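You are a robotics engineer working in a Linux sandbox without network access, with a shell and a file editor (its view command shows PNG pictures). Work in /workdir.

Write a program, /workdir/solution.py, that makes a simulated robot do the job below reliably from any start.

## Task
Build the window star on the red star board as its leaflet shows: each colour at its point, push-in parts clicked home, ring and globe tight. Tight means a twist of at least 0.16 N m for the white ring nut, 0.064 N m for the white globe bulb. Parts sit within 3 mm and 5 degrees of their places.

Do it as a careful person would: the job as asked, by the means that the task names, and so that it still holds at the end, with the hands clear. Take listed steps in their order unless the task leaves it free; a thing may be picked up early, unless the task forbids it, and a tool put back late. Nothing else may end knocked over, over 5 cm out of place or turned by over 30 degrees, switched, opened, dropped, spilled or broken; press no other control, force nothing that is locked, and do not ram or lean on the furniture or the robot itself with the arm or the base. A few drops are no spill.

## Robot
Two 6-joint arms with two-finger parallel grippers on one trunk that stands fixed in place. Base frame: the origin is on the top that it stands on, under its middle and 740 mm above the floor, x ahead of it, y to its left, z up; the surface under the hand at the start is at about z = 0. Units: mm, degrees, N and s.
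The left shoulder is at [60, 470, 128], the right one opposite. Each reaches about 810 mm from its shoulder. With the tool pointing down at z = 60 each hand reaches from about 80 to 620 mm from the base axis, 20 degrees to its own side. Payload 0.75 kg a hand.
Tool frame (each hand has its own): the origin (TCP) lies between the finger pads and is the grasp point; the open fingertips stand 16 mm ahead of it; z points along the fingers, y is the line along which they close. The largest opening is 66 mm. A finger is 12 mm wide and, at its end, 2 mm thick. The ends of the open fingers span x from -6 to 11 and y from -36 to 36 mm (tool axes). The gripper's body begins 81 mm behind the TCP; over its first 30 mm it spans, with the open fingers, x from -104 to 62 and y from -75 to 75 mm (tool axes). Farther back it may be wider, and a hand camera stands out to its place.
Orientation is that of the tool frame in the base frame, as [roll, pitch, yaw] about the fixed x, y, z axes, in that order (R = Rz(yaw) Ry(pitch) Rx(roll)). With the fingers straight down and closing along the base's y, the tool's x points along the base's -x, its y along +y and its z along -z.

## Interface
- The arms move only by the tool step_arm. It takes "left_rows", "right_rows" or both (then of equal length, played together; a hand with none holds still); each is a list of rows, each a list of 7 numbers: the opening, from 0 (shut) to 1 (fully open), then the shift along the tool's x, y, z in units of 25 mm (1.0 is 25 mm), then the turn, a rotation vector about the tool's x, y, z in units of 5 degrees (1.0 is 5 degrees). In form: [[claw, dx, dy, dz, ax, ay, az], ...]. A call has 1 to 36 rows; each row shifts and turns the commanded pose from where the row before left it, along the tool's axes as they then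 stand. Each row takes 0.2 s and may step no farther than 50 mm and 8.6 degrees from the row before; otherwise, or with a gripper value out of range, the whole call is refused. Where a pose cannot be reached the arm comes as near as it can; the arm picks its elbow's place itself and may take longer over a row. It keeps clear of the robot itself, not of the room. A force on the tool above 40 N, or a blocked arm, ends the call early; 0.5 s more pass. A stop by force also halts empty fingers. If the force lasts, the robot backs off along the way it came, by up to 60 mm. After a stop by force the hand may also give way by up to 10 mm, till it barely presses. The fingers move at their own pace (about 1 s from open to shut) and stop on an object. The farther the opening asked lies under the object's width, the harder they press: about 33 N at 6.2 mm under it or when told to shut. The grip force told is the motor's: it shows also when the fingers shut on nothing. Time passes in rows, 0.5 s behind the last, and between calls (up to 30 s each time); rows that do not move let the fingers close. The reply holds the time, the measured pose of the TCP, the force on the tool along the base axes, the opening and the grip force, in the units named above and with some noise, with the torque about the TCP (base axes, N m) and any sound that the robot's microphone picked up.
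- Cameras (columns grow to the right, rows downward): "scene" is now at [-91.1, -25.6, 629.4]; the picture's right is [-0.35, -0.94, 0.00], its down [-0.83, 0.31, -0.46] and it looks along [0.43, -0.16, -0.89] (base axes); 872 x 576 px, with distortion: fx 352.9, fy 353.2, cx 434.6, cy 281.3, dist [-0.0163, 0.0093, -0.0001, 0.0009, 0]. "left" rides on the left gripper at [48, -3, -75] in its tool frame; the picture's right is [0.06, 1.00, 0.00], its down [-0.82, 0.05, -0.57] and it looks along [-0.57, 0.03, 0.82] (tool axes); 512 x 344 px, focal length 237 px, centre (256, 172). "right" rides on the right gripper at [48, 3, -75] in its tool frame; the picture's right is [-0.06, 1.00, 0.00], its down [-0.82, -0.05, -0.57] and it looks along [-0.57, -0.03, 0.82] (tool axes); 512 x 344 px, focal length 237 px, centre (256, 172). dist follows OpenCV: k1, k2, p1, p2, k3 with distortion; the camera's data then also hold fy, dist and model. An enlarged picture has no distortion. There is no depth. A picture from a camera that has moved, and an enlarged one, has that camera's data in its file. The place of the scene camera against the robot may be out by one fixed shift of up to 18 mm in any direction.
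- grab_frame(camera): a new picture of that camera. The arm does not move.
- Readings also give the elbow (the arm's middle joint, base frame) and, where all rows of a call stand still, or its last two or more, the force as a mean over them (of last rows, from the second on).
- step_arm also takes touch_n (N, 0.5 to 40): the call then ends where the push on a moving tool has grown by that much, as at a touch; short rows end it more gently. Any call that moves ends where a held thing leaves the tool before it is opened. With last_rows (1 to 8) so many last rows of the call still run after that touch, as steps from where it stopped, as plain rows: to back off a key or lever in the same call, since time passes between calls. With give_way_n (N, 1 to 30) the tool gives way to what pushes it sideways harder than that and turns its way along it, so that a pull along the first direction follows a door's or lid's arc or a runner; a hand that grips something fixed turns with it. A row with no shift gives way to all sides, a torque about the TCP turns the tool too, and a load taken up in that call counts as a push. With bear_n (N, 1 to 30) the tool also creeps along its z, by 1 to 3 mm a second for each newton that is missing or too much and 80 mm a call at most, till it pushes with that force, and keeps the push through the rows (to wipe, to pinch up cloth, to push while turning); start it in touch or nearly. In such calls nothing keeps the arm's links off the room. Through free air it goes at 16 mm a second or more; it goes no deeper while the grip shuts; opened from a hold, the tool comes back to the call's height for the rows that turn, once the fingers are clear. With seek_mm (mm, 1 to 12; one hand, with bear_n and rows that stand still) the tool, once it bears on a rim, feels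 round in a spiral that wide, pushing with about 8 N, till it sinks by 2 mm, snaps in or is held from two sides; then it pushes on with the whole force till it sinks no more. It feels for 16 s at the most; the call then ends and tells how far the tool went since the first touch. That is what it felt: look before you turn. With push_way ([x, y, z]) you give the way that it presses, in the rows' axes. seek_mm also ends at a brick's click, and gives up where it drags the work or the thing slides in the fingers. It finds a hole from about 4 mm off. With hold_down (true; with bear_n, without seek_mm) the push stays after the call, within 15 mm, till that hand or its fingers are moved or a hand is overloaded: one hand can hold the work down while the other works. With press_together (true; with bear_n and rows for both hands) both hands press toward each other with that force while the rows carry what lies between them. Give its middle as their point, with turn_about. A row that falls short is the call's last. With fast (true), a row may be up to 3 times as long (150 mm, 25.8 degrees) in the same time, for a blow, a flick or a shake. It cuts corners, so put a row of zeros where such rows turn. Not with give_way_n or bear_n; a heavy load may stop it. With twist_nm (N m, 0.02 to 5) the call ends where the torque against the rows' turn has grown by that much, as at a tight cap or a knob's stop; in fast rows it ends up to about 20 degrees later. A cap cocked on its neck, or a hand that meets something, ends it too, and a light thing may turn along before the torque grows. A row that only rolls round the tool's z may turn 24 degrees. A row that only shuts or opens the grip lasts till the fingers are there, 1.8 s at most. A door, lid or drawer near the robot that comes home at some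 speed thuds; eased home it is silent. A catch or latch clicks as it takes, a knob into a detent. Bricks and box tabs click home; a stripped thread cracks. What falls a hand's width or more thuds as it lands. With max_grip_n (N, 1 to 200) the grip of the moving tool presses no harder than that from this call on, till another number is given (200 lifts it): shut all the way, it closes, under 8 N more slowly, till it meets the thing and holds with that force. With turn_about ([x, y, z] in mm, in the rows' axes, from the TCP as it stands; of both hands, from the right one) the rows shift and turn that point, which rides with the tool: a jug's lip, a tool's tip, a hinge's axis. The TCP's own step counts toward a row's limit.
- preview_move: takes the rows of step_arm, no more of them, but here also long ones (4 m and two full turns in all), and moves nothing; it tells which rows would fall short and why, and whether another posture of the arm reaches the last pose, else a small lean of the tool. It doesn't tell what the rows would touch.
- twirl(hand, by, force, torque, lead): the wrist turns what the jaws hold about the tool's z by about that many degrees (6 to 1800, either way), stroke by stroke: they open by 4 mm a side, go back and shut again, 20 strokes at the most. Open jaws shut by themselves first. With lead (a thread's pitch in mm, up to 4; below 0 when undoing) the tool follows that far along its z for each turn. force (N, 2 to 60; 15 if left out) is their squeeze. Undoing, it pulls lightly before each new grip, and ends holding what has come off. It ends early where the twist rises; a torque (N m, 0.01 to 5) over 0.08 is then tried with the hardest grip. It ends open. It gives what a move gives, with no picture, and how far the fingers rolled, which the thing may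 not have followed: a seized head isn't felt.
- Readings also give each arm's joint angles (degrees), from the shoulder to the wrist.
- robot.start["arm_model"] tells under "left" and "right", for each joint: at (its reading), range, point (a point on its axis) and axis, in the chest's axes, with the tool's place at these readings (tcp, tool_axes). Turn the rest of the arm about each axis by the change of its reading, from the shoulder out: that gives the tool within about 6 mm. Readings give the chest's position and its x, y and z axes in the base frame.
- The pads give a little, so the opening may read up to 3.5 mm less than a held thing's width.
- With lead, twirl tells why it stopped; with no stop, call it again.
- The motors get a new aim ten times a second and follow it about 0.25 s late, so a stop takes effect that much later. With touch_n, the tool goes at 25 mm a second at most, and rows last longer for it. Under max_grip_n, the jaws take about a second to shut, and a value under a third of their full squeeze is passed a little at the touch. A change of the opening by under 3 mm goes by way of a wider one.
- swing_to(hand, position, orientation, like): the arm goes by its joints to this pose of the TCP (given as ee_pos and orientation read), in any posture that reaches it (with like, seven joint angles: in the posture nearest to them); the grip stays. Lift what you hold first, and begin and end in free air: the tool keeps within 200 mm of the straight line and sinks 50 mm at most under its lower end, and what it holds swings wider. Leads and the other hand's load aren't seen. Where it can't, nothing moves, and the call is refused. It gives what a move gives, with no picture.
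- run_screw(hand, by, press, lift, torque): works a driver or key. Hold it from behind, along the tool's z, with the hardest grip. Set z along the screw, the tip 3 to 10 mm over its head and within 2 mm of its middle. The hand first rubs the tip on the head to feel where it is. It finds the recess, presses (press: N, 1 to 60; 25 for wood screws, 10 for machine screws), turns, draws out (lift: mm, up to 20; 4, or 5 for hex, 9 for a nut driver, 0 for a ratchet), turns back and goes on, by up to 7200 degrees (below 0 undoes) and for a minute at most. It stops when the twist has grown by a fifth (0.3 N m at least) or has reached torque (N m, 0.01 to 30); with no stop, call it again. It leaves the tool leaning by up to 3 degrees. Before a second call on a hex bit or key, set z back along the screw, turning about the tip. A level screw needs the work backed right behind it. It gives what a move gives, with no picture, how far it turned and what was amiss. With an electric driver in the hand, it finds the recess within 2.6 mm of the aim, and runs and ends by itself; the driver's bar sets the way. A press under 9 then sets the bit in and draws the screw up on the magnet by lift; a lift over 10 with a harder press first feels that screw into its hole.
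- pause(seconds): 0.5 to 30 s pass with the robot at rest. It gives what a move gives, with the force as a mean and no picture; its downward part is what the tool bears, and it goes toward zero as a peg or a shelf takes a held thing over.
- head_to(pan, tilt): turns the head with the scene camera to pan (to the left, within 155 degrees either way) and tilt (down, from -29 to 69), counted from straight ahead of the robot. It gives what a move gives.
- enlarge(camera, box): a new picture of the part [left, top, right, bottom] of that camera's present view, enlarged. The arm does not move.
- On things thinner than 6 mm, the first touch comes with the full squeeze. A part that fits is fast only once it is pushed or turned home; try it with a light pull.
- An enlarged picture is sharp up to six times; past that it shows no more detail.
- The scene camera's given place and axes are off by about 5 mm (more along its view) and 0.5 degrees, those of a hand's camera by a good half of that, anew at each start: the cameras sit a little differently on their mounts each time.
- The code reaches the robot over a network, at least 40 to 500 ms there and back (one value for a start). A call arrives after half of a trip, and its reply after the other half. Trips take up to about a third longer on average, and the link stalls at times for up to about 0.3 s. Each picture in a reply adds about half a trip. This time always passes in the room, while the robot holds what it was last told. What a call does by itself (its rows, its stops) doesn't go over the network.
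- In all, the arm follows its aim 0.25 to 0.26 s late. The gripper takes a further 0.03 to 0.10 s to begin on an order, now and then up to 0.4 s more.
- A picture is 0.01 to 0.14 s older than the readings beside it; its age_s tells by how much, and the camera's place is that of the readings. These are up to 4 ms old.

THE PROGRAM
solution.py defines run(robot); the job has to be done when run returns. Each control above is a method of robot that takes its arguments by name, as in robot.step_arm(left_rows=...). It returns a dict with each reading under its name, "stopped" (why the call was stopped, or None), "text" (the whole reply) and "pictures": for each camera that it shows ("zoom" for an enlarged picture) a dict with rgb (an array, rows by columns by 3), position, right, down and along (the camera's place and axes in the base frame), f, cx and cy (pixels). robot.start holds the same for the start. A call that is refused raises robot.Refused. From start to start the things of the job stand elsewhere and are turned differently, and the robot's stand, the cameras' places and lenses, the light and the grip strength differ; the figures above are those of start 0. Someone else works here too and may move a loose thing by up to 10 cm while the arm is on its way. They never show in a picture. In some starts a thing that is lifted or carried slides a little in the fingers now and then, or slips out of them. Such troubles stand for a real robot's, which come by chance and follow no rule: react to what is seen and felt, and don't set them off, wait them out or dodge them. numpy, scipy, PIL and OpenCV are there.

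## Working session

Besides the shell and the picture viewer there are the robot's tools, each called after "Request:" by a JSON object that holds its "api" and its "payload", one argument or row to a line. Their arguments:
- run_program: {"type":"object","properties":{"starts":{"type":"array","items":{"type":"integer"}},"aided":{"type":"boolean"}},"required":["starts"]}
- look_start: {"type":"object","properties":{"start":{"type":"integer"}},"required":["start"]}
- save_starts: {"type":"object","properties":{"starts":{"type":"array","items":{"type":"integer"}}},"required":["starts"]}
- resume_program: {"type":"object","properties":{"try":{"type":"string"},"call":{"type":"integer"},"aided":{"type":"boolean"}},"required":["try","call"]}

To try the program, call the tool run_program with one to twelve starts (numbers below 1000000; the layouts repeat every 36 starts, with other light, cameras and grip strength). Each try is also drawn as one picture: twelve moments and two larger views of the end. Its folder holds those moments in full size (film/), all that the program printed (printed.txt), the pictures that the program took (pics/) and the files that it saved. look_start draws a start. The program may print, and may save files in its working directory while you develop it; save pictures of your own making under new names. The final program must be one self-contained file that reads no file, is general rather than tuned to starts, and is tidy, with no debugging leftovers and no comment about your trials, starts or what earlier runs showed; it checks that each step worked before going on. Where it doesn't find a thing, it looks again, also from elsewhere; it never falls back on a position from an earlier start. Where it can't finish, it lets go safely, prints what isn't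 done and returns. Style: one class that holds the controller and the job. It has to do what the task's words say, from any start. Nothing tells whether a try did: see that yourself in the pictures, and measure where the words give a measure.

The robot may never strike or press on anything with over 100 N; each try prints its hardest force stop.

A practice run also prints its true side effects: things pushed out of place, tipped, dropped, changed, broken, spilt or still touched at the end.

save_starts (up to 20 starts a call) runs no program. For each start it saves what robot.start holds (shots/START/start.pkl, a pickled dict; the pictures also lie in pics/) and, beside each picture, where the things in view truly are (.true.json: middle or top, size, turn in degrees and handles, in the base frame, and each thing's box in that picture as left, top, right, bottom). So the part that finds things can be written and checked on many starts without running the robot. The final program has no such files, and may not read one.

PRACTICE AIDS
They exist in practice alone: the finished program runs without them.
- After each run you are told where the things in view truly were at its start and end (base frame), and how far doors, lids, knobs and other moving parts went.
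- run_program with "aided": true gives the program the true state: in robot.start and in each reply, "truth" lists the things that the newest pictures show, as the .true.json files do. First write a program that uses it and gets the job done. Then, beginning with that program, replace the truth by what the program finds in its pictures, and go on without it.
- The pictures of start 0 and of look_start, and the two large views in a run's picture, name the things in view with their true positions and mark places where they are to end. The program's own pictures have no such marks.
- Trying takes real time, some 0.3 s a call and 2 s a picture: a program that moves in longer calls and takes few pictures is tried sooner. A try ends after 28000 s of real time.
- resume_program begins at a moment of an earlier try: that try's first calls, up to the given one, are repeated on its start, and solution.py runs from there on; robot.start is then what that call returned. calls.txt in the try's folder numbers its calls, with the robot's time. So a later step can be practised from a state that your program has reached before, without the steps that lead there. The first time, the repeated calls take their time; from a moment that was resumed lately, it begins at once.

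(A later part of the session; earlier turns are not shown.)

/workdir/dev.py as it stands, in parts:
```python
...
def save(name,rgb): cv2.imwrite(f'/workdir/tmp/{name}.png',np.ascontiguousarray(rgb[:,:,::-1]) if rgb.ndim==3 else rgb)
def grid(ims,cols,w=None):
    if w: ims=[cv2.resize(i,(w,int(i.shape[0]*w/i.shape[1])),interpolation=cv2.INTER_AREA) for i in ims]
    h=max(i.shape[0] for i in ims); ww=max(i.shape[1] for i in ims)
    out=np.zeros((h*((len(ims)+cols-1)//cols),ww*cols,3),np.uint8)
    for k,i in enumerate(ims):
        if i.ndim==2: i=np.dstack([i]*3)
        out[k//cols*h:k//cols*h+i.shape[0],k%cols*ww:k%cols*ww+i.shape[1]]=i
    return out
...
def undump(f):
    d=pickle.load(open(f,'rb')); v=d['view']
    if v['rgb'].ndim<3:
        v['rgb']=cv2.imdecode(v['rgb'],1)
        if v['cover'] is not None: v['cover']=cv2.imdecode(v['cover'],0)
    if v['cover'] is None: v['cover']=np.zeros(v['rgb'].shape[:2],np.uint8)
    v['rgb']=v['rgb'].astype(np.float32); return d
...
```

```bash
cd /workdir && cat src/fb_find.py && cat src/d_fit.py
```

```text
# ---------------------------------------------------------------- finding parts

# The colour that gives a part away, the share of its outline that usually shows, and the angles
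# from the upright at which it rests by itself and at which it may lean on something.
LOOKS = {
    "star": ("gold", 0.9, (0,), ()),
    "globe": ("white", 1.1, (0, 70, 180), (125,)),
    "holder": ("white", 0.65, (0, 98, 180), (75,)),
    "nut": ("white", 0.68, (0,), (30, 55, 90)),
    **{colour: (colour, 0.66, (0, 86), (45, 72, 100)) for colour in BULB_COLOURS},
    "sleeve": ("green", 0.78, (0, 96, 180), (70, 120)),
    "cup": ("silver", 0.58, (0, 180), (22, 45, 90, 150)),
    "fuse": ("glass", 1.0, (90,), (55, 125)),
}


def off_bench(room, points):
    """How far points lie beyond the table's free top: behind the leaflets, the walls or the basket."""
    local = carry(inverse(room["board"]), points)
    x, y = local[..., 0], local[..., 1]
    behind = np.minimum((local - X * LEAFLET_FOOT) @ turn(Y * LEAFLET_LEAN) @ X, y - LEAFLET_END + 10)
    return np.max([behind, WALL - y, y - 435, -440 - x, x - 365], axis=0)


def rests(room, kind, pose, eye):
    """The pose slid along the line of sight onto each level, as (how far it floats or cuts in, pose); the best first."""
    hull, ray, found = carry(pose, SHAPES[kind]["hull"]), pose[:3, 3] - eye, []
    foot = hull[hull[:, 2] < hull[:, 2].min() + 2].mean(axis=0)
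    for level in (room["deck"], MAT_TOP, 0.0):
        shift = ray * (level - hull[:, 2].min()) / min(ray[2], -1)
        gaps = floor_gaps(room, np.r_[[foot], hull] + shift)
        found.append((max(gaps[0], -gaps.min()), shifted(pose, shift)))
    return sorted(found, key=lambda rest: rest[0])


def edge_maps(view):
    """For each of eight directions, how near each pixel is to an edge that faces that way."""
    if "edges" not in view["maps"]:
        smooth = cv2.GaussianBlur(view["rgb"], (0, 0), 0.6)
        right, down = cv2.Sobel(smooth, -1, 1, 0, scale=1 / 8), cv2.Sobel(smooth, -1, 0, 1, scale=1 / 8)
        doubled = ((right + 1j * down) ** 2).sum(axis=2)
        strength = ramp(np.sqrt(np.abs(doubled)) / (12 + 0.15 * smooth.mean(axis=2)), 0.08, 0.35) * (view["cover"] == 0)
        maps = [(strength * np.maximum(np.cos(np.angle(doubled) - math.tau * k / 8), 0) ** 2).astype(np.float32)
                for k in range(8)]
        view["maps"]["edges"] = np.array([cv2.GaussianBlur(edges, (0, 0), 0.8) for edges in maps])
    return view["maps"]["edges"]


def seeds_of(view, colour, open_ground):
    """The pixels round which a colour gathers, the strongest first."""
    blur, least = {"gold": (25, 0.4), "silver": (3, 0.08), "glass": (3, 0.3)}.get(colour, (4, 0.3))
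    shade = cv2.GaussianBlur(colour_map(view, colour) * (open_ground & (view["cover"] == 0)), (0, 0), blur)
    pixels = np.argwhere((shade > least) & (shade == cv2.dilate(shade, np.ones((21, 21)))))
    return [pixel[::-1] for pixel in sorted(pixels, key=lambda pixel: -shade[tuple(pixel)])[:14]]


def ways_to_rest(kind, tilts):
    if kind == "star":
        return [turn(Z * yaw) for yaw in range(0, 72, 4)]
    span = 180 if kind == "fuse" else 360
    return [turn(Z * yaw) @ turn(Y * tilt) for tilt in tilts
            for yaw in np.linspace(0, span, round(17 * math.sin(math.radians(tilt))) + 1, False)]


def guesses_at(view, kind, seed, rotations):
    """For each rotation, the pose near a seed that suits a coarse view best, with its score; the best first."""
    edges, width = edge_maps(view), view["rgb"].shape[1]
    shifts, guesses = np.array(list(itertools.product(range(-22, 23, 2), repeat=2))), []

    def pick(maps, pixels, layers=0):
        places = np.round(pixels).astype(int) @ [1, width] + layers * edges[0].size
        return maps.take(places + (shifts @ [1, width])[:, None], mode="clip")

    for rotation in rotations:
        pose = pose_of(seed, rotation)
        points, tangents, normals, colours = outline(SHAPES[kind], carry(inverse(pose), view["pose"][:3, 3]))
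        pixels = project(view, carry(pose, points))
        across = across_edges(view, carry(pose, points), tangents @ rotation.T, normals @ rotation.T)
        hits = pick(edges, pixels, np.round(np.arctan2(across[:, 1], across[:, 0]) * 16 / math.tau).astype(int) % 8)
        scores, painted = hits.mean(axis=1), (colours != "inner") & (colours != "any")
        for colour in set(colours[painted]):
            inside, outside = (pick(colour_map(view, colour), (pixels + way * across)[colours == colour]) for way in (-2.5, 2.5))
            scores += 0.6 * (inside - 0.5 * outside).sum(axis=1) / painted.sum()
        if kind == "globe":
            scores += (hits[:, ~painted] - 0.15).sum(axis=1) / 80
        centre = on_level(view, project(view, seed) + shifts[scores.argmax()], seed[2])
        guesses.append((scores.max(), pose_of(centre, rotation)))
    return sorted(guesses, key=lambda guess: -guess[0])


def merit(view, kind, found):
    """How well a fit shows that the part is there: about 1 for a part in plain sight."""
    if found["count"] < 15:
        return 0.0
    edges, matched, pose = found["edges"], found["matched"], found["pose"]
    painted = (edges["colours"] != "inner") & (edges["colours"] != "any")
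    sides = np.round(np.arctan2(*edges["across"].T) * 6 / math.tau).astype(int) % 6
    score = np.average(matched, weights=1 / (np.bincount(sides)[sides] + 8))
    if kind == "fuse":
        aside = unit(np.cross(pose[:3, 2], pose[:3, 3] - view["pose"][:3, 3]))
        spots = [[carry(pose, Z * z) + aside * y for y in (-6, -1.8, 0, 1.8, 6)] for z in (-20, *range(-14, 15, 2), 20)]
        glass = sample(colour_map(view, "glass"), project(view, spots))
        bar = glass[1:-1, 1:4].max(axis=1).mean() - glass[:, [0, 4]].mean() - 0.7 * glass[[0, -1], 1:4].mean()
        score = ramp(bar, 0.2, 1) * ramp(glass[4:-4, 1:4].mean(), 0.2, 0.6) * (0.8 + 0.4 * score)
    elif kind == "cup":
        disc = [heading(angle) * radius for angle in range(0, 360, 15) for radius in (10, 13, 16)]
        score *= ramp(sample(colour_map(view, "silver"), project(view, carry(pose, disc))).mean(), 0.01, 0.08)
    elif painted.any():
        if kind == "globe":
            score = matched[painted].mean() + max((matched[~painted] - 0.3).sum() / 120, -0.03)
        inside = edges["pixels"] - 2 * edges["scale"][:, None] * edges["across"]
        fill = [sample(colour_map(view, colour), inside[edges["colours"] == colour]) for colour in set(edges["colours"][painted])]
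        score *= ramp(np.concatenate(fill).mean(), 0.1, 0.5)
    return score * ramp(len(painted) / edges["total"], 0.3, 0.7) / LOOKS[kind][1]


def settle(room, view, kind, pose):
    """Fits a guess to the view."""
    eye, tilt = view["pose"][:3, 3], angle_between(Z, pose[:3, 2])
    lean_doubt = 12 if round(tilt) in LOOKS[kind][3] else 0.3 if abs(pose[2, 2]) > 0.995 or kind == "fuse" else 5
    finest = max(spreads_for(kind)[-1], 1.3 / scale_at(view, pose[:3, 3]))
    for spreads in ([3, 2, 1.5, 1.2], [1.2, finest]):
        found = fit([view], SHAPES[kind], rests(room, kind, pose, eye)[0][1], [5, 5, 1.5, lean_doubt, lean_doubt, 12], spreads)
        pose = found["pose"]
    tilt = angle_between(Z, pose[:3, 2])
    if kind != "star":
        pose = axis_pose(pose[:3, 3], Z if tilt < 8 else -Z if tilt > 172 else pose[:3, 2])
    score = merit(view, kind, found) + 0.08 * any(abs(tilt - rest) < 8 for rest in LOOKS[kind][2])
    hull = carry(pose, SHAPES[kind]["hull"])
    score *= ramp(off_bench(room, hull).max(), 16, 8)
    levels = rests(room, kind, pose, eye)
    score *= 1 - 0.2 * ramp(levels[0][0], 2.5, 6)
    if kind == "fuse" and abs(tilt - 90) > 8 and (abs(tilt - 90) > 48 or floor_gaps(room, pose[None, :3, 3])[0] > 8):
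        score *= 0.5
    return {"kind": kind, "pose": levels[0][1], "merit": score, "placed": False,
            "others": [other for misfit, other in levels[1:] if misfit < 3.5]}


def recognise(room, view, kind, ray, tilts):
    """The best fit of a part near a line of sight."""
    eye, reach = view["pose"][:3, 3], {"star": 190, "fuse": 44}.get(kind, 62)
    seed = eye + ray * (8 + 0.8 * SHAPES[kind]["high"] * (kind != "fuse") - eye[2]) / min(ray[2], -0.1)
    guesses = guesses_at(cut(view, seed, reach, 62 / reach), kind, seed, ways_to_rest(kind, tilts))
    fine, fits, best = cut(view, seed, reach, min(scale_at(view, seed), 2.5)), [], {"merit": 0.0}
    for rank, (score, pose) in enumerate(guesses):
        if score < 0.25 or best["merit"] > 1.05:
            break
        promising = rank < (2 if best["merit"] < 0.45 else 8 if best["merit"] < 0.9 else 4) and score > guesses[0][0] - 0.15
        if promising or pose[2, 2] > 0.99 and kind != "star":
            fits.append(settle(room, fine, kind, pose))
            best = max(fits, key=lambda part: part["merit"])
    for part in fits:
        if part["merit"] > max(best["merit"] - 0.25, 0.5) and all(differ(kind, part["pose"], pose) for pose in (best["pose"], *best["others"])):
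            best["others"].append(part["pose"])
    return best


def likeliest(fits, prior):
    """The fit with the most edges to show for it, counting a change from the prior pose against it."""
    def evidence(found):
        change = np.linalg.norm(step_between(prior, found["pose"]) / [4, 4, 4, 2, 2, 2])
        return found["count"] * (1 - 0.33 / max(found["share"], 0.01)) - 2.5 * math.log1p(change ** 2) ** 0.5 - change / 5

    return max(fits, key=evidence)


def swivelled(view, found, prior):
    """A fit of the globe with its screw tried in all nearby directions about its ball."""
    ball = pose_of(Z * HOLDS["globe"]["height"])
    starts = [found["pose"] @ ball @ pose_of(0 * X, turn([*angles, 0])) @ inverse(ball)
              for angles in itertools.product(range(-35, 36, 7), repeat=2) if math.hypot(*angles) < 38]
    return likeliest([found] + [fit([view], SHAPES["globe"], start, [2, 2, 2, 3, 3, 3], [0.7, 0.35]) for start in starts], prior)


def refit(view, kind, pose):
    """Fits a part to a close view, near the pose that it is thought to have; returns (merit, pose)."""
    def rating(found):
        return merit(view, kind, found) - 0.02 * max(np.linalg.norm(found["pose"][:3, 3] - centre) - 3, 0)

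    centre, reach, upright = pose[:3, 3], 190 if kind == "star" else 44, abs(pose[2, 2]) > 0.995
    rotations = [turn(Z * yaw) @ pose[:3, :3] for yaw in ([0] if upright else range(-40, 41, 10))]
    guesses = guesses_at(cut(view, centre, reach, 70 / reach), kind, centre, rotations)
    doubt = [4, 4, 1, 0.3, 0.3, 8] if upright else [4, 4, 1, 5, 5, 8]
    found = max((fit([view], SHAPES[kind], guess, doubt, spreads_for(kind)) for _, guess in guesses[:3]), key=rating)
    if kind == "globe" and not upright:
        found = swivelled(view, found, found["pose"])
    return rating(found), seated(kind, pose, [found["pose"]])


def fit_held(view, kind, held):
    """Fits a part to a view in the tool's frame; it may have slid or turned between the fingers."""
    shape = dict(SHAPES[kind], paint=[(0, "any")]) if kind == "fuse" else SHAPES[kind]
    pinch, spreads = pose_of(HOLDS[kind]["pinch"]), spreads_for(kind)
    starts = [pinch @ pose_of(Z * slide, turn(Y * angle)) @ inverse(pinch) @ held
              for slide, angle in ((0, 0), (6, 0), (-5, 0), (0, 12), (0, -12), (0, 25), (0, -25), (0, 40), (0, -40))]
    fits = [fit([view], shape, start, [3, 2, 2, 3, 3, 3], spreads) for start in starts]
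    found = likeliest([fit([view], shape, held, [3, 2, 2, 1, 0.03, 1], spreads), *fits], held)
    return swivelled(view, found, held) if kind == "globe" else found


def differ(kind, first, second):
    """Whether two poses of a part call for different grips."""
    angle = angle_between(first[:3, 2], second[:3, 2])
    return np.linalg.norm(first[:3, 3] - second[:3, 3]) > 8 or (min(angle, 180 - angle) if kind == "fuse" else angle) > 10


def in_full_view(view, part):
    return in_picture(view, project(view, carry(part["pose"], SHAPES[part["kind"]]["hull"])), 0).all()


def find_parts(room, view, kinds, known):
    """The parts of these kinds that a view shows in full, apart from the known ones; upright ones are tried first."""
    view = dict(view, cover=view["cover"].copy())
    for part in known:
        if part["kind"] != "star":
            cover_up(view, SHAPES[part["kind"]], part["pose"], 2)
    small, parts = shrunk(view, min(0.8 / scale_at(view, middle_of(view)), 1)), []
    pixels = np.indices(small["cover"].shape)[::-1].transpose(1, 2, 0)
    low, high = ((off_bench(room, points) < -3) & (scale_at(view, points) > 0.5)
                 for points in (on_level(small, pixels, 6), on_level(small, pixels, 50)))
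    for upright in (True, False):
        for colour in dict.fromkeys(LOOKS[kind][0] for kind in LOOKS if kind in kinds):
            for pixel in seeds_of(small, colour, low if colour in ("white", "silver", "glass") else high):
                if small["cover"][pixel[1], pixel[0]]:
                    continue
                best = max((recognise(room, view, kind, rays_of(small, pixel), (LOOKS[kind][2] + LOOKS[kind][3])[:1 if upright else None])
                            for kind in kinds if LOOKS[kind][0] == colour), key=lambda part: part["merit"])
                D.seen.append((colour, upright, on_level(small, pixel, 15), best))  #dev
                if best["merit"] > (0.98 if upright else 0.55) and not any(overlap(best, other) for other in known):
                    parts += [best] * bool(in_full_view(view, best))
                    for picture in (view, small) * bool(best["merit"] > 0.75):
                        cover_up(picture, SHAPES[best["kind"]], best["pose"], 2)
    return distinct(parts)


def distinct(parts):
    """The best of each group of finds that claim one place, the best first."""
    parts = sorted(parts, key=lambda part: -part["merit"])
    return [part for rank, part in enumerate(parts) if not any(overlap(part, other) for other in parts[:rank])]


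def overlap(part, other):
    return np.linalg.norm(part["pose"][:3, 3] - other["pose"][:3, 3]) < 12


# ---------------------------------------------------------------- pictures


def picture_pose(picture):
    axes = np.array([picture["right"], picture["down"], picture["along"]], float).T
    left, _, right = np.linalg.svd(axes)
    return pose_of(picture["position"], left @ right)


def make_view(picture, pose, balance=np.ones(3)):
    """A picture with its camera's pose; `cover` marks the pixels that are left out of fits."""
    return {
        "rgb": picture["rgb"].astype(np.float32) * np.asarray(balance, np.float32),
        "pose": pose,
        "f": picture["f"],
        "centre": np.array([picture["cx"], picture["cy"]]) - 0.5,
        "maps": {},
        "cover": np.zeros(picture["rgb"].shape[:2], np.uint8),
    }


def project(view, points):
    seen = (np.asarray(points, float) - view["pose"][:3, 3]) @ view["pose"][:3, :3]
    return seen[..., :2] / np.maximum(seen[..., 2:], 1.0) * view["f"] + view["centre"]


def rays_of(view, pixels):
    flat = (np.asarray(pixels, float) - view["centre"]) / view["f"]
    return unit(np.concatenate([flat, np.ones_like(flat[..., :1])], axis=-1) @ view["pose"][:3, :3].T)


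def on_level(view, pixels, height):
    rays, eye = rays_of(view, pixels), view["pose"][:3, 3]
    return eye + rays * (height - eye[2]) / np.minimum(rays[..., 2:], -1e-3)


def middle_of(view):
    return on_level(view, np.array(view["cover"].shape[::-1]) / 2, 15)


def scale_at(view, points):
    """Pixels to the mm."""
    return view["f"] / np.maximum((points - view["pose"][:3, 3]) @ view["pose"][:3, 2], 30)


def shrunk(view, factor):
    """The view at a lower resolution."""
    rgb = cv2.resize(view["rgb"], None, fx=factor, fy=factor, interpolation=cv2.INTER_AREA)
    cover = cv2.resize(view["cover"], rgb.shape[1::-1], interpolation=cv2.INTER_NEAREST)
    return dict(view, rgb=rgb, cover=cover, maps={}, f=view["f"] * factor, centre=(view["centre"] + 0.5) * factor - 0.5)


def cut(view, centre, radius, scale):
    """A square of the view round a point, at so many pixels to the mm."""
    half = math.ceil(radius * scale_at(view, centre))
    corner = np.round(project(view, centre)) - half
    shift, size = np.c_[np.eye(2), -corner], (2 * half, 2 * half)
    square = dict(view, centre=view["centre"] - corner, cover=cv2.warpAffine(view["cover"], shift, size, borderValue=255),
                  rgb=cv2.warpAffine(view["rgb"], shift, size, flags=cv2.INTER_NEAREST, borderMode=cv2.BORDER_REPLICATE))
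    return shrunk(square, scale / scale_at(view, centre))


def in_picture(view, pixels, margin=3):
    rows, columns = view["rgb"].shape[:2]
    return (pixels >= margin).all(axis=-1) & (pixels <= [columns - 1 - margin, rows - 1 - margin]).all(axis=-1)


def sample(image, pixels):
    """The image's values at a row or a grid of pixels."""
    grid = np.asarray(pixels, np.float32)
    values = cv2.remap(image, grid if grid.ndim == 3 else grid[None], None, cv2.INTER_LINEAR,
                       borderMode=cv2.BORDER_REPLICATE)
    return values if grid.ndim == 3 else values[0]


def across_edges(view, points, tangents, normals):
    """The directions in the picture that cross these edges outwards."""
    pixels = project(view, points)
    across = unit(project(view, points + 0.1 * tangents) - pixels)[:, ::-1] * [-1, 1]
    across[((project(view, points + 0.1 * normals) - pixels) * across).sum(axis=1) < 0] *= -1
    return across


def find_edges(view, shape, pose, spread, by_colour):
    """Searches across the shape's outline for edges, about three spreads (mm) to either side."""
    eye = view["pose"][:3, 3]
    points, tangents, normals, colours = outline(shape, carry(inverse(pose), eye))
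    points, tangents, normals = carry(pose, points), tangents @ pose[:3, :3].T, normals @ pose[:3, :3].T
    keep = in_picture(view, project(view, points)) & ((points - eye) @ view["pose"][:3, 2] > 20)
    if keep.any():
        keep &= sample(view["cover"], project(view, points)) == 0
    if keep.sum() < 3:
        return None
    points, tangents, normals, colours = points[keep], tangents[keep], normals[keep], colours[keep]
    pixels = project(view, points)
    across = across_edges(view, points, tangents, normals)
    along = across[:, ::-1] * [1, -1]

    seen = (points - eye) @ view["pose"][:3, :3]
    scale = view["f"] / seen[:, 2]
    gain = np.c_[across, -(across * seen[:, :2]).sum(axis=1) / seen[:, 2]] @ view["pose"][:3, :3].T * scale[:, None]
    jacobian = np.c_[gain, np.radians(np.cross(points - pose[:3, 3], gain))]

    width = max(spread * np.median(scale), 1.0)
    offsets = np.linspace(-1, 1, 41) * (3 * width + 4)
    pitch = offsets[1] - offsets[0]
    grid = pixels[:, None] + across[:, None] * offsets[None, :, None]
    blur = max(0.8 / pitch, 0.8)
    strip = sum(sample(view["rgb"], grid + along[:, None] * shift) for shift in (-1.2, 0, 1.2)) / 3
    slope = gaussian_filter1d(strip, blur, axis=1, order=1) * blur
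    strength = np.linalg.norm(slope, axis=2) / (12 + 0.15 * strip.mean(axis=(1, 2)))[:, None]
    for colour in set(colours) - {"inner", "any"}:
        chosen = colours == colour
        shade = sample(colour_map(view, colour), grid[chosen])
        if by_colour or colour == "glass":
            strength[chosen] = -5 * blur * gaussian_filter1d(shade, blur, axis=1, order=1)
        else:
            drop = -2.5 * 3 * blur * gaussian_filter1d(shade, 3 * blur, axis=1, order=1)
            strength[chosen] *= np.clip(0.3 + 2 * drop, 0.3, 1)
    strength = np.maximum(strength - 0.06, 0) * in_picture(view, grid, 1)
    strength *= cv2.dilate(sample(view["cover"], grid), np.ones((1, 5))) == 0

    before, peak, after = strength[:, :-2], strength[:, 1:-1], strength[:, 2:]
    is_peak = (peak > before) & (peak >= after)
    places = offsets[1:-1] + pitch * 0.5 * (before - after) / np.minimum(before - 2 * peak + after, -1e-6) * is_peak
    power = peak ** 2 * is_peak
    quality = power / (power + 0.02 + 0.25 * power.max(axis=1, keepdims=True))
    return {"jacobian": jacobian, "places": places, "quality": quality, "width": width, "colours": colours,
            "pixels": pixels, "across": across, "scale": scale, "total": len(keep)}


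def fit(views, shape, pose, doubt, spreads, prior=None):
    """Moves a shape until its outline lies on the edges in the views.

    doubt holds the standard deviations of the prior pose (shift, turn), spreads the falling
    search widths in mm. The result holds the pose, its information matrix, and the share and
    number of outline points that found an edge.
    """
    prior = pose if prior is None else prior
    stiffness = np.diag(np.asarray(doubt, float) ** -2) if np.ndim(doubt) == 1 else doubt
    for stage, spread in enumerate(spreads):
        found = [find_edges(view, shape, pose, spread, stage < len(spreads) - 2) for view in views]
        found = [edges for edges in found if edges is not None]
        if not found:
            return {"pose": pose, "information": np.zeros((6, 6)), "share": 0.0, "count": 0.0}
        step = np.zeros(6)
        for narrowing in (1.0, 0.8, 0.6, 0.5):
            information, pull, matched = np.zeros((6, 6)), -stiffness @ step_between(prior, pose), []
            for edges in found:
                jacobian, width = edges["jacobian"], max(edges["width"] * narrowing, 0.7)
                misses = edges["places"] - (jacobian @ step)[:, None]
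                weights = edges["quality"] / (1 + 0.5 * (misses / width) ** 2) ** 2
                best = np.arange(len(weights)), weights.argmax(axis=1)
                weight = weights[best] / width ** 2
                information += jacobian.T @ (jacobian * weight[:, None])
                pull += jacobian.T @ (weight * edges["places"][best])
                matched.append(np.minimum(weights[best] / 0.6, 1))
            step = np.linalg.solve(information + stiffness, pull)
        pose = moved(pose, step)
    matched = np.concatenate(matched)
    return {"pose": pose, "information": information, "share": matched.mean(), "count": matched.sum(),
            "matched": matched, "edges": found[0]}


def weight_of(found, floor):
    """How much a fit counts: its information, but no surer than the standard deviations in floor."""
    covariance = 4 * np.linalg.inv(found["information"] + 1e-6 * np.eye(6)) + np.diag(np.square(floor))
    return np.linalg.inv(covariance)


def blobs(mask, smallest):
    """The pixels of each patch of a mask, the largest first."""
    count, labels, stats, _ = cv2.connectedComponentsWithStats(mask.astype(np.uint8))
    patches = []
    for label in sorted(range(1, count), key=lambda label: -stats[label, cv2.CC_STAT_AREA]):
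        left, top, width, height, area = stats[label]
        if area >= smallest:
            patches.append(np.argwhere(labels[top:top + height, left:left + width] == label)[:, ::-1] + [left, top])
    return patches


def finger_corners(opening):
    """The outline of each finger as the hand's camera sees it, in the tool's frame."""
    corners = np.array([(-32.5, 8.7, -70), (-1.2, 0, 15.8), (8.6, 0, 15.8), (8.6, 2, 15.8), (15.9, 18.2, -21),
                        (15.9, 120, -21), (-32.5, 120, -70)])
    return [(corners + Y * opening / 2) * [1, side, 1] for side in (1, -1)]


def finger_drawing(opening):
    return drawing([(start + (end - start) * share, unit(end - start), X + Y, "any")
                    for corners in finger_corners(opening)
                    for start, end in (corners[[1, 0]], corners[[1, 2]], corners[[3, 4]])
                    for share in np.linspace(0.15, 0.7, 10)])


def finger_cover(view, tool, opening):
    cover = np.zeros(view["rgb"].shape[:2], np.uint8)
    for corners in finger_corners(opening):
        pixels = np.round(project(view, carry(tool, corners))).astype(np.int32)
        cv2.fillPoly(cover, [pixels], 255)
        cv2.polylines(cover, [pixels], True, 255, round(view["f"] / 35))
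    return cover


def cover_up(view, shape, pose, margin=0.0):
    """Leaves out of later fits all that a thing hides."""
    points = outline(shape, carry(inverse(pose), view["pose"][:3, 3]))[0]
    hull = cv2.convexHull(np.round(project(view, carry(pose, points))).astype(np.int32))
    if (pose[:3, 3] - view["pose"][:3, 3]) @ view["pose"][:3, 2] > 30:
        cv2.fillPoly(view["cover"], [hull], 255)
        cv2.polylines(view["cover"], [hull], True, 255, 1 + round(2 * margin * scale_at(view, pose[:3, 3])))


def spreads_for(kind):
    """The search widths for fitting a part from close by; fluted rims are matched loosely."""
    return [3, 2, 1.2, 0.8, 0.8] if kind in ("nut", "cup") else [3, 2, 1, 0.5, 0.35]
```

```bash
cd /workdir && cat src/b_shapes.py && cat dev.py && cat exp/plan1.py && cat exp/none.py && ls runs | tail -20 && ls data shots | head -50
```

```text
# ---------------------------------------------------------------- shapes


def lathe(profile, paint, centre, grooves=(), spacing=2.0):
    """A solid of revolution about z.

    profile runs anticlockwise round its cross-section as (radius, height); paint lists
    (up to this height, colour), grooves the (radius, height) of lines round it. The shape's
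    origin lies at the height `centre`.
    """
    corners = np.array(profile, float) - [0, centre]
    sides = np.roll(corners, -1, axis=0) - corners
    normals = unit(np.c_[sides[:, 1], -sides[:, 0]])
    flanks, rims, bends = [], [], []
    for index, (corner, side, normal) in enumerate(zip(corners, sides, normals)):
        count = max(1, round(np.linalg.norm(side) / spacing))
        if abs(normal[0]) > 0.05 and corner[0] + side[0] / 2 > 0:
            flanks += [[*(corner + side * (k + 0.5) / count), *normal] for k in range(count)]
        if corner[0] > 1:
            count = int(np.clip(math.tau * corner[0] / spacing, 16, 48))
            (rims if normal @ normals[index - 1] < 0.8 else bends).extend(
                [*corner, *unit(normal + normals[index - 1]), math.tau * k / count, *normal, *normals[index - 1]]
                for k in range(count))
    rims += [[radius, height - centre, 1, 0, math.tau * k / 16, 1, 0, 1, 0] for radius, height in grooves for k in range(16)]
    section = np.zeros((640, 320), np.uint8)
    both_halves = [np.round((corners * [way, 1] + [32, 64]) * 5).astype(np.int32) for way in (1, -1)]
    for half in both_halves:
        cv2.fillPoly(section, [half], 1)
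    low, high, balls = corners[:, 1].min(), corners[:, 1].max(), []
    levels = np.linspace(low, high, math.ceil((high - low) / 8) + 1)
    for bottom, top in zip(levels, levels[1:]):
        slab = section[round((bottom + 64.3) * 5):round((top + 63.7) * 5)]
        radius, middle = np.flatnonzero(slab.any(axis=0))[-1] / 5 - 32, (bottom + top) / 2
        count = 1 if radius < 5 else math.ceil(radius)
        balls += [(*(heading(360 * k / count) * max(radius - 4.5, 0) + Z * middle), min(radius + 0.5, 5.2))
                  for k in range(count)]
    return {
        "balls": np.array(balls),
        "hull": np.array([heading(angle) * radius + Z * height for angle in range(0, 360, 30)
                          for radius, height in cv2.convexHull(corners.astype(np.float32))[:, 0]]),
        "flanks": np.array(flanks),
        "rims": np.array(rims)[:, :5],
        "bends": np.reshape(bends, (-1, 9)),
        "section": cv2.erode(section, np.ones((3, 3)))[:, 160:].astype(bool),
        "paint": [(top - centre, colour) for top, colour in paint],
        "low": low,
        "high": high,
        "radius": corners[:, 0].max(),
    }


def lathe_outline(shape, eye):
    """The edges of a solid of revolution that an eye sees: points, tangents, normals, colours."""
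    radius, height, out, up = shape["flanks"].T
    cosine = (out * radius - up * (eye[2] - height)) / (out * max(math.hypot(eye[0], eye[1]), 1e-6))
    grazed = np.abs(cosine) < 0.98
    flanks, spread = shape["flanks"][grazed], np.arccos(cosine[grazed])
    towards = math.atan2(eye[1], eye[0])
    bends = shape["bends"]
    sight = np.c_[eye[0] * np.cos(bends[:, 4]) + eye[1] * np.sin(bends[:, 4]) - bends[:, 0], eye[2] - bends[:, 1]]
    bends = bends[(sight * bends[:, 5:7]).sum(axis=1) * (sight * bends[:, 7:]).sum(axis=1) < 0, :5]
    radius, height, out, up, angle = np.r_[np.c_[flanks, towards + spread], np.c_[flanks, towards - spread],
                                           shape["rims"], bends].T
    radial = np.c_[np.cos(angle), np.sin(angle), 0 * angle]
    points = radial * radius[:, None] + Z * height[:, None]
    normals = radial * out[:, None] + Z * up[:, None]
    rays = unit(eye - points)
    tangents = np.cross(Z, radial)
    tangents[:2 * len(flanks)] = np.cross(normals, rays)[:2 * len(flanks)]
    steps = np.r_[0.6:6:0.6, 6:60:1.5]
    probes = (points + 0.25 * normals)[:, None] + rays[:, None] * np.r_[steps, -steps][None, :, None]
    solid = shape["section"][np.clip((probes[..., 2] + 64) * 5 + 0.5, 0, 639).astype(int),
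                             np.clip(np.hypot(probes[..., 0], probes[..., 1]) * 5 + 0.5, 0, 159).astype(int)]
    seen = ~solid[:, :len(steps)].any(axis=1)
    tops, names = zip(*shape["paint"])
    colours = np.array(names, "U8")[np.minimum(np.searchsorted(tops, height), len(tops) - 1)]
    colours[solid[:, len(steps):].any(axis=1)] = "inner"
    return points[seen], tangents[seen], normals[seen], colours[seen]


def border(corners, height, colour, spacing, margin=5.0):
    """Edge samples round a level polygon whose corners run anticlockwise."""
    corners = np.c_[np.array(corners, float)[:, :2], np.full(len(corners), height)]
    samples = []
    for start, end in zip(corners, np.roll(corners, -1, axis=0)):
        length, along = np.linalg.norm(end - start), unit(end - start)
        for distance in np.linspace(margin, length - margin, max(2, int(length / spacing))):
            samples.append((start + along * distance, along, np.cross(along, Z), colour))
    return samples


def ring(centre, radius, colour, count, outward=1):
    """Edge samples round a level circle; the colour lies against the outward direction."""
    rays = [heading(360 * k / count) for k in range(count)]
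    return [(centre + ray * radius, np.cross(Z, ray), ray * outward, colour) for ray in rays]


def drawing(samples):
    """A shape given by fixed edge samples."""
    return {"edges": tuple(np.array(column) for column in zip(*samples))}


def outline(shape, eye):
    return shape["edges"] if "edges" in shape else lathe_outline(shape, eye)


def star_corners(outer, inner):
    return [heading(36 * k) * (inner if k % 2 else outer) for k in range(10)]


def box_corners(left, right, near, far):
    return [(near, right), (far, right), (far, left), (near, left)]


import json, pickle, numpy as np, cv2, glob, os
from scipy.spatial.transform import Rotation as Rot
np.set_printoptions(precision=2, suppress=True, linewidth=170)
def load(path):
    p=json.load(open(path.replace('.png','.json')))
    for k in ('position','right','down','along'): p[k]=np.array(p[k])
    p['rgb']=cv2.imread(path)[:,:,::-1].copy()
    return p
def camR(p): return np.array([p['right'],p['down'],p['along']]).T
def onplane(p,uv,z):
    uv=np.atleast_2d(uv).astype(float)
    d=np.c_[(uv[:,0]-p['cx'])/p['f'],(uv[:,1]-p['cy'])/p.get('fy',p['f']),np.ones(len(uv))]@camR(p).T
    return p['position']+d*((z-p['position'][2])/d[:,2])[:,None]
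def proj(p,X):
    c=(np.atleast_2d(X)-p['position'])@camR(p)
    return np.c_[c[:,0]/c[:,2]*p['f']+p['cx'],c[:,1]/c[:,2]*p.get('fy',p['f'])+p['cy']]
def save(name,rgb): cv2.imwrite(f'/workdir/tmp/{name}.png',np.ascontiguousarray(rgb[:,:,::-1]) if rgb.ndim==3 else rgb)
def grid(ims,cols,w=None):
    if w: ims=[cv2.resize(i,(w,int(i.shape[0]*w/i.shape[1])),interpolation=cv2.INTER_AREA) for i in ims]
    h=max(i.shape[0] for i in ims); ww=max(i.shape[1] for i in ims)
    out=np.zeros((h*((len(ims)+cols-1)//cols),ww*cols,3),np.uint8)
    for k,i in enumerate(ims):
        if i.ndim==2: i=np.dstack([i]*3)
        out[k//cols*h:k//cols*h+i.shape[0],k%cols*ww:k%cols*ww+i.shape[1]]=i
    return out
def overlay(view,items,zoom=1,box=None):
    import star as S
    im=np.clip(view['rgb'],0,255).astype(np.uint8); o=np.zeros(2)
    if box is not None:
        c=np.round(S.project(view,box[0])).astype(int); h=int(box[1]*view['f']/np.linalg.norm(view['pose'][:3,3]-box[0]))
        im=cv2.copyMakeBorder(im,2000,2000,2000,2000,0)[c[1]-h+2000:c[1]+h+2000,c[0]-h+2000:c[0]+h+2000]; o=c-h; zoom=box[2]/(2*h)
        if im.shape[0]!=2*h or im.shape[1]!=2*h: return np.zeros((box[2],box[2],3),np.uint8)
    im=cv2.resize(im,None,fx=zoom,fy=zoom,interpolation=cv2.INTER_CUBIC)
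    for it in items:
        sh,pose=it[:2]; col=it[2] if len(it)>2 else (255,0,255)
        P,T,N,C=S.outline(sh,S.carry(S.inverse(pose),view['pose'][:3,3])); P=S.carry(pose,P)
        if view.get('cover') is not None and len(P): k=S.sample(view['cover'],S.project(view,P))==0; P=P[k]; C=C[k]
        for uv,c in zip((S.project(view,P)-o+.5)*zoom-.5,C):
            if abs(uv).max()<5000: cv2.circle(im,tuple(int(v*16) for v in uv),14,(0,255,255) if c=='inner' else col,-1,cv2.LINE_AA,4)
    return im
def kindof(name):
    w=name.split()
    return {'globe':'globe','push-in':w[0]}.get(w[1],w[-1])
def calls(run):
    out=[]
    with open(f'/workdir/runs/{run}/calls.pkl','rb') as f:
        while True:
            try: out.append(pickle.load(f))
            except EOFError: return out
def plot(series,w=420,h=300,lim=None,line=False,title=''):
    im=np.full((h,w,3),255,np.uint8); A=np.concatenate(series)
    lo,hi=(A.min(0),A.max(0)) if lim is None else map(np.array,lim)
    f=lambda p:((np.array(p)-lo)/(hi-lo)*[w-20,-(h-20)]+[10,h-10]).astype(int)
    cv2.line(im,tuple(f([lo[0],0])),tuple(f([hi[0],0])),(200,200,200)); cv2.line(im,tuple(f([0,lo[1]])),tuple(f([0,hi[1]])),(200,200,200))
    for k,s in enumerate(series):
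        c=[(220,0,0),(0,0,220),(0,150,0),(200,120,0),(150,0,150),(0,150,150)][k%6]
        if line: cv2.polylines(im,[f(s).astype(np.int32)],False,c,1,cv2.LINE_AA)
        for p in f(s): cv2.circle(im,tuple(p),1,c,-1)
    cv2.putText(im,f'{title} x {lo[0]:.1f}..{hi[0]:.1f} y {lo[1]:.1f}..{hi[1]:.1f}',(5,14),0,.45,(0,0,0),1,cv2.LINE_AA); cv2.rectangle(im,(0,0),(w-1,h-1),(0,0,0))
    return im
def ortho(view,c,half,z,res=2,step=20):
    import star as S
    hx,hy=(half,half) if np.isscalar(half) else half
    xs=c[0]+hx-(np.arange(int(2*hx*res))+.5)/res; ys=c[1]+hy-(np.arange(int(2*hy*res))+.5)/res
    P=np.stack(np.broadcast_arrays(xs[:,None],ys[None],z),-1)
    im=np.clip(255*(S.sample(view['rgb'],S.project(view,P))/220)**.7,0,255).astype(np.uint8)
    for x in range(-1000,1000,step):
        for y in range(-1000,1000,step):
            cv2.circle(im,(int((hy-y)*res),int((hx-x)*res)),2 if x%100==0 and y%100==0 else 1,(255,0,255) if x and y else (0,255,255),-1)
    return im
def dumps(run,pat='*',half=36,px=400,cols=4,name='a',maxn=20):
    import star as S
    ims=[]
    for f in sorted(sum([glob.glob(f'/workdir/runs/{run}/v{p}.pkl') for p in pat.split()],[]))[:maxn]:
        d=undump(f); k=f[:-4].split('_')[-1]; d['view']['rgb']=255*(d['view']['rgb']/230)**.7
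        im=overlay(d['view'],[(d.get('shape') or S.SHAPES[k],d['pose'])],box=(d['pose'][:3,3],half if k!='star' else 130,px)); im=cv2.resize(im,(px,px))
        cv2.putText(im,f.split('start')[-1][:-4],(3,14),0,.5,(255,255,0),1,cv2.LINE_AA); ims.append(im)
    save(name,grid(ims,cols))
def undump(f):
    d=pickle.load(open(f,'rb')); v=d['view']
    if v['rgb'].ndim<3:
        v['rgb']=cv2.imdecode(v['rgb'],1)
        if v['cover'] is not None: v['cover']=cv2.imdecode(v['cover'],0)
    if v['cover'] is None: v['cover']=np.zeros(v['rgb'].shape[:2],np.uint8)
    v['rgb']=v['rgb'].astype(np.float32); return d
def survey(s):
    d=pickle.load(open(f'/workdir/data/s{s}.pkl','rb'))
    for v in d['views']: v['rgb']=cv2.imdecode(v['rgb'],1).astype(np.float32); v['cover']=np.zeros(v['rgb'].shape[:2],np.uint8)
    for t in d['truth']: t['kind']=kindof(t['name']); t['p']=(d['board']@np.r_[np.array(t['centre'])-[373.3,-84.7,0],1])[:3]
    return d
def bestview(d,p):
    import star as S
    return min(d['views'][1:],key=lambda v:(np.abs(S.project(v,p)-[436,288])/[436,288]).max())
import sys,time,os; sys.path[:0]=['/workdir']; os.chdir('/workdir/tmp')
from dev import *
import star as S, collections
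class R: pass
for s in sys.argv[1:]:
    f=f'/workdir/data/p{s}.pkl'
    d=survey(s)
    if not os.path.exists(f):
        room=dict(board=d['board'],deck=23); P=[]
        for i,v in enumerate(d['views']):
            sure=[p for p in P if p['merit']>.88]; need=collections.Counter(q['kind'] for q in S.STEPS)-collections.Counter(q['kind'] for q in sure)
            P=S.distinct(P+S.find_parts(room,v,[k for k in need if (k=='star')==(i==0)],sure))
        pickle.dump(P,open(f,'wb'))
    P=pickle.load(open(f,'rb')); r=R(); r.start=pickle.load(open(f'/workdir/shots/{s}/start.pkl','rb')); b=S.StarBuilder(r); b.board=d['board']
    need=collections.Counter(q['kind'] for q in S.STEPS)
    for p in P:
        need[p['kind']]-=1
        if need[p['kind']]>=0 or p['merit']>.88: b.parts.append(p)
    off=d['board'][:3,3]-[373.3,-84.7,0]
    for a in b.arms.values(): a['errors'][9:12]=off
    out=[]; T=time.time()
    for place in S.STEPS:
        for k in range(4):
            if not b.loose(place['kind']): out.append('NO '+place['kind']); break
            t=time.time()
            try: plan=b.choose(place)
            except S.Trouble as e: out.append(f"FAIL {place['kind']}"); break
            part=plan['part']; tl=[round(S.angle_between(a[:3,2],-S.Z)) for a in (-part['pose'],part['pose']@plan['grip'],plan['put'])]
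            if plan['cost']>6 or plan['hand']=='left': out.append(f"{part['kind']}:{plan['hand'][0]}{plan['cost']:.0f}{tl}{'>' if plan['rest'] is not None else ''}({time.time()-t:.0f}s)")
            if plan['rest'] is None: part.update(placed=True,place=place,pose=plan['goal']); break
            part['pose']=plan['rest']
    print(s,f'{time.time()-T:.0f}s',' '.join(out),flush=True)

018_start2
019_start2
020_start0
020_start1
020_start10
020_start11
020_start2
020_start3
020_start4
020_start5
020_start6
020_start7
020_start8
020_start9
021_start0
021_start1
021_start2
021_start4
021_start5
021_start8
data:
p0.pkl
p1.pkl
p10.pkl
p11.pkl
p2.pkl
p4.pkl
p5.pkl
p6.pkl
p7.pkl
p8.pkl
p9.pkl
s0.pkl
s1.pkl
s10.pkl
s11.pkl
s2.pkl
s3.pkl
s4.pkl
s5.pkl
s6.pkl
s7.pkl
s8.pkl
s9.pkl

shots:
0
1
10
11
12
13
14
15
16
17
2
3
4
5
6
7
8
9
```

```bash
cd /workdir && python -c "
from dev import *
ims=[]
for f in sorted(glob.glob('runs/021_start*/v*_leaflet.pkl')):
    d=undump(f); ims.append(np.clip(255*(d['view']['rgb']/230)**.8,0,255).astype(np.uint8))
save('a',grid(ims,3,w=600))
" && sed -n 1,60p runs/021_start1/log.txt | cut -c1-220
```

```text
[7 6s] board [365.56 -83.83  10.33] [ 0.33 -0.19 -0.03] 0.86
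[15 6s] SURVEY 20 star [387 212  11] m1.17 t0; yellow [ 327 -509   38] m1.16 t0; red [ 430 -406   38] m1.15 t0; sleeve [ 202 -220   20] m1.13 t0; sleeve [ 173 -278   20] m1.12 t0; cup [194 -39   7] m1.12 t0; fuse [255 18
[15 6s] STATE survey
[15 6s] PLAN fuse left 6.51 [255.38 179.52  14.21] tilts 90 0 0 rest [170.63  36.28   3.2 ] merit 1.11 0
[17 29s] fingers [ 3.84  1.01 -4.5   0.36 -0.01  0.25] 0.99
[17 29s] sight [ 4.64  0.27 -0.16 -0.42  1.68  0.97] 0.93 112.04
[19 32s] fingers [ 0.03  0.02 -0.07  0.27 -0.04  0.19] 0.94
[19 32s] sight [-0.31 -0.55  0.18 -0.17  0.24 -0.18] 0.92 110.44
[21 38s] fingers [ 0.    0.08 -0.02  0.23 -0.07  0.18] 0.98
[21 38s] sight [-0.07  0.95  1.05  0.02  0.4  -0.25] 0.92 97.46
[23 41s] fingers [-0.03  0.08 -0.06  0.17 -0.06  0.17] 0.98
[23 41s] sight [-0.82 -1.79  1.47 -0.27 -0.37 -0.04] 0.93 167.99
[25 44s] look fuse [ 0.45 -0.95 -0.69  0.2   0.26 -0.39] 0.86 err [ 1.4 -0.4 -0.5] tilt 90/0
[28 49s]   lower [-0.64  0.38 -5.2 ]
[29 50s]   lower [-0.52  0.28 -3.2 ]
[30 51s]   lower [ 0.08 -0.85 -1.71]
[33 56s] grip 0.0 [-0.05  0.54  1.1  -0.04  0.   -0.42] 
[33 56s] TROUBLE fuse the fingers did not close on the part
[43 62s] SURVEY 20 star [387 212  11] m1.17 t0; red [ 430 -406   38] m1.17 t0; yellow [ 327 -509   38] m1.14 t0; sleeve [ 202 -220   20] m1.13 t0; sleeve [ 173 -278   20] m1.13 t0; cup [194 -39   7] m1.13 t0; blue [ 261 
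[43 62s] STATE survey
[43 62s] PLAN fuse left 6.5 [285.04 217.65  14.2 ] tilts 90 0 0 rest [170.63  36.28   3.2 ] merit 1.09 0
[45 77s] look fuse [ 0.35 -0.75 -0.81 -0.36 -0.46 -1.3 ] 0.77 err [ 2.  -0.  -0.6] tilt 91/132
[48 82s]   lower [ 1.49 -0.99 -4.44]
[49 83s]   lower [-0.72  1.64 -4.73]
[50 84s]   lower [ 0.51  0.48 -1.73]
[53 88s] grip 5.7 [-0.09  0.61  1.32 -0.06  0.28 -0.38] err [ 2.  -0.  -2.6] tilt 91/103
[57 95s]   lower [ 0.07 -0.2  -3.14]
[58 96s]   lower [ 0.18 -0.72 -3.04]
[59 98s]   lower [-0.35  1.06 -3.94]
[60 99s]   push 0.0 [ 0.86 -1.16  7.64] 0.51  T [178, 35, 13] 103 90
[61 100s]   push 0.0 [-0.4   1.29  4.55] 0.31  T [177, 37, 10] 103 90
[62 101s]   push 0.0 [-0.1   0.9   1.75] 0.34  T [177, 37, 7] 103 90
[63 102s]   push 0.0 [-0.01  0.83 -0.34] 4.44  T [177, 37, 5] 103 90
[64 103s]   push 0.0 [-0.01  0.83 -0.34] 5.96  T [177, 37, 5] 103 90
[67 107s] PLAN fuse right 0.34 [170.63  36.28   3.2 ] tilts 90 0 0 rest None merit 1.0 0
[70 116s] fingers [ 2.37 -1.85 -3.52 -0.06  0.15 -0.25] 1.0
[70 116s] sight [ 8.33 -6.92 -0.77 -1.92  0.3   2.22] 0.95 114.67
[72 120s] fingers [ 0.06 -0.07 -0.06 -0.06  0.16 -0.16] 1.0
[72 120s] sight [ 0.93  0.1  -0.35  0.27 -0.43 -0.12] 0.97 111.22
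[74 125s] fingers [ 0.03 -0.   -0.08 -0.09  0.08 -0.09] 0.98
[74 125s] sight [-0.58  0.    0.98  0.28  0.09  0.02] 0.95 100.02
[76 129s] fingers [-0.03 -0.01  0.   -0.1   0.07 -0.1 ] 0.93
[76 129s] sight [ 1.    0.99  1.64  0.21 -0.12 -0.04] 0.92 150.7
[78 132s] look fuse [-1.47  3.6   0.22 -1.91  0.   -1.95] 0.93 err [-1.2 -0.1  0.4] tilt 92/109
[81 136s]   lower [ 1.26 -0.55 -5.87]
[82 138s]   lower [ 1.25  0.24 -2.27]
[83 139s]   lower [ 1.05 -0.65 -3.17]
[84 140s]   lower [ 1.04 -0.77 -0.87]
[85 142s]   lower [ 1.04 -0.77 -0.87]
[88 147s] grip 4.9 [-1.89  2.3   1.22  0.06  0.13 -0.15] err [-3.2  0.9  0.4] tilt 92/152
[91 152s] sight [-0.49 -0.65  0.74  0.08  0.18  0.23] 0.97 37.65
[92 152s] held [ 1.17 -2.4  -0.54 -0.02  0.47  0.33] 0.68 err [ 0.1 -0.1  0.2] tilt 91/152
[94 155s]   lower [ 0.14  1.38 -3.18]
[95 157s]   lower [-1.3  -1.38 -4.09]
[96 158s]   lower [ 0.84  0.93 -1.69]
[97 159s]   lower [ 0.92  0.71 -1.79]
[98 160s]   lower [ 0.11 -0.28 -0.29]
[99 162s]   push 0.0 [0.09 0.34 4.38] 0.46  T [333, -85, 34] 152 90
[100 162s]   push 0.0 [0.09 0.76 3.48] 1.86  T [333, -85, 33] 152 90
[101 164s]   push 0.0 [0.1  0.78 3.28] 2.92  T [333, -85, 33] 152 90
```

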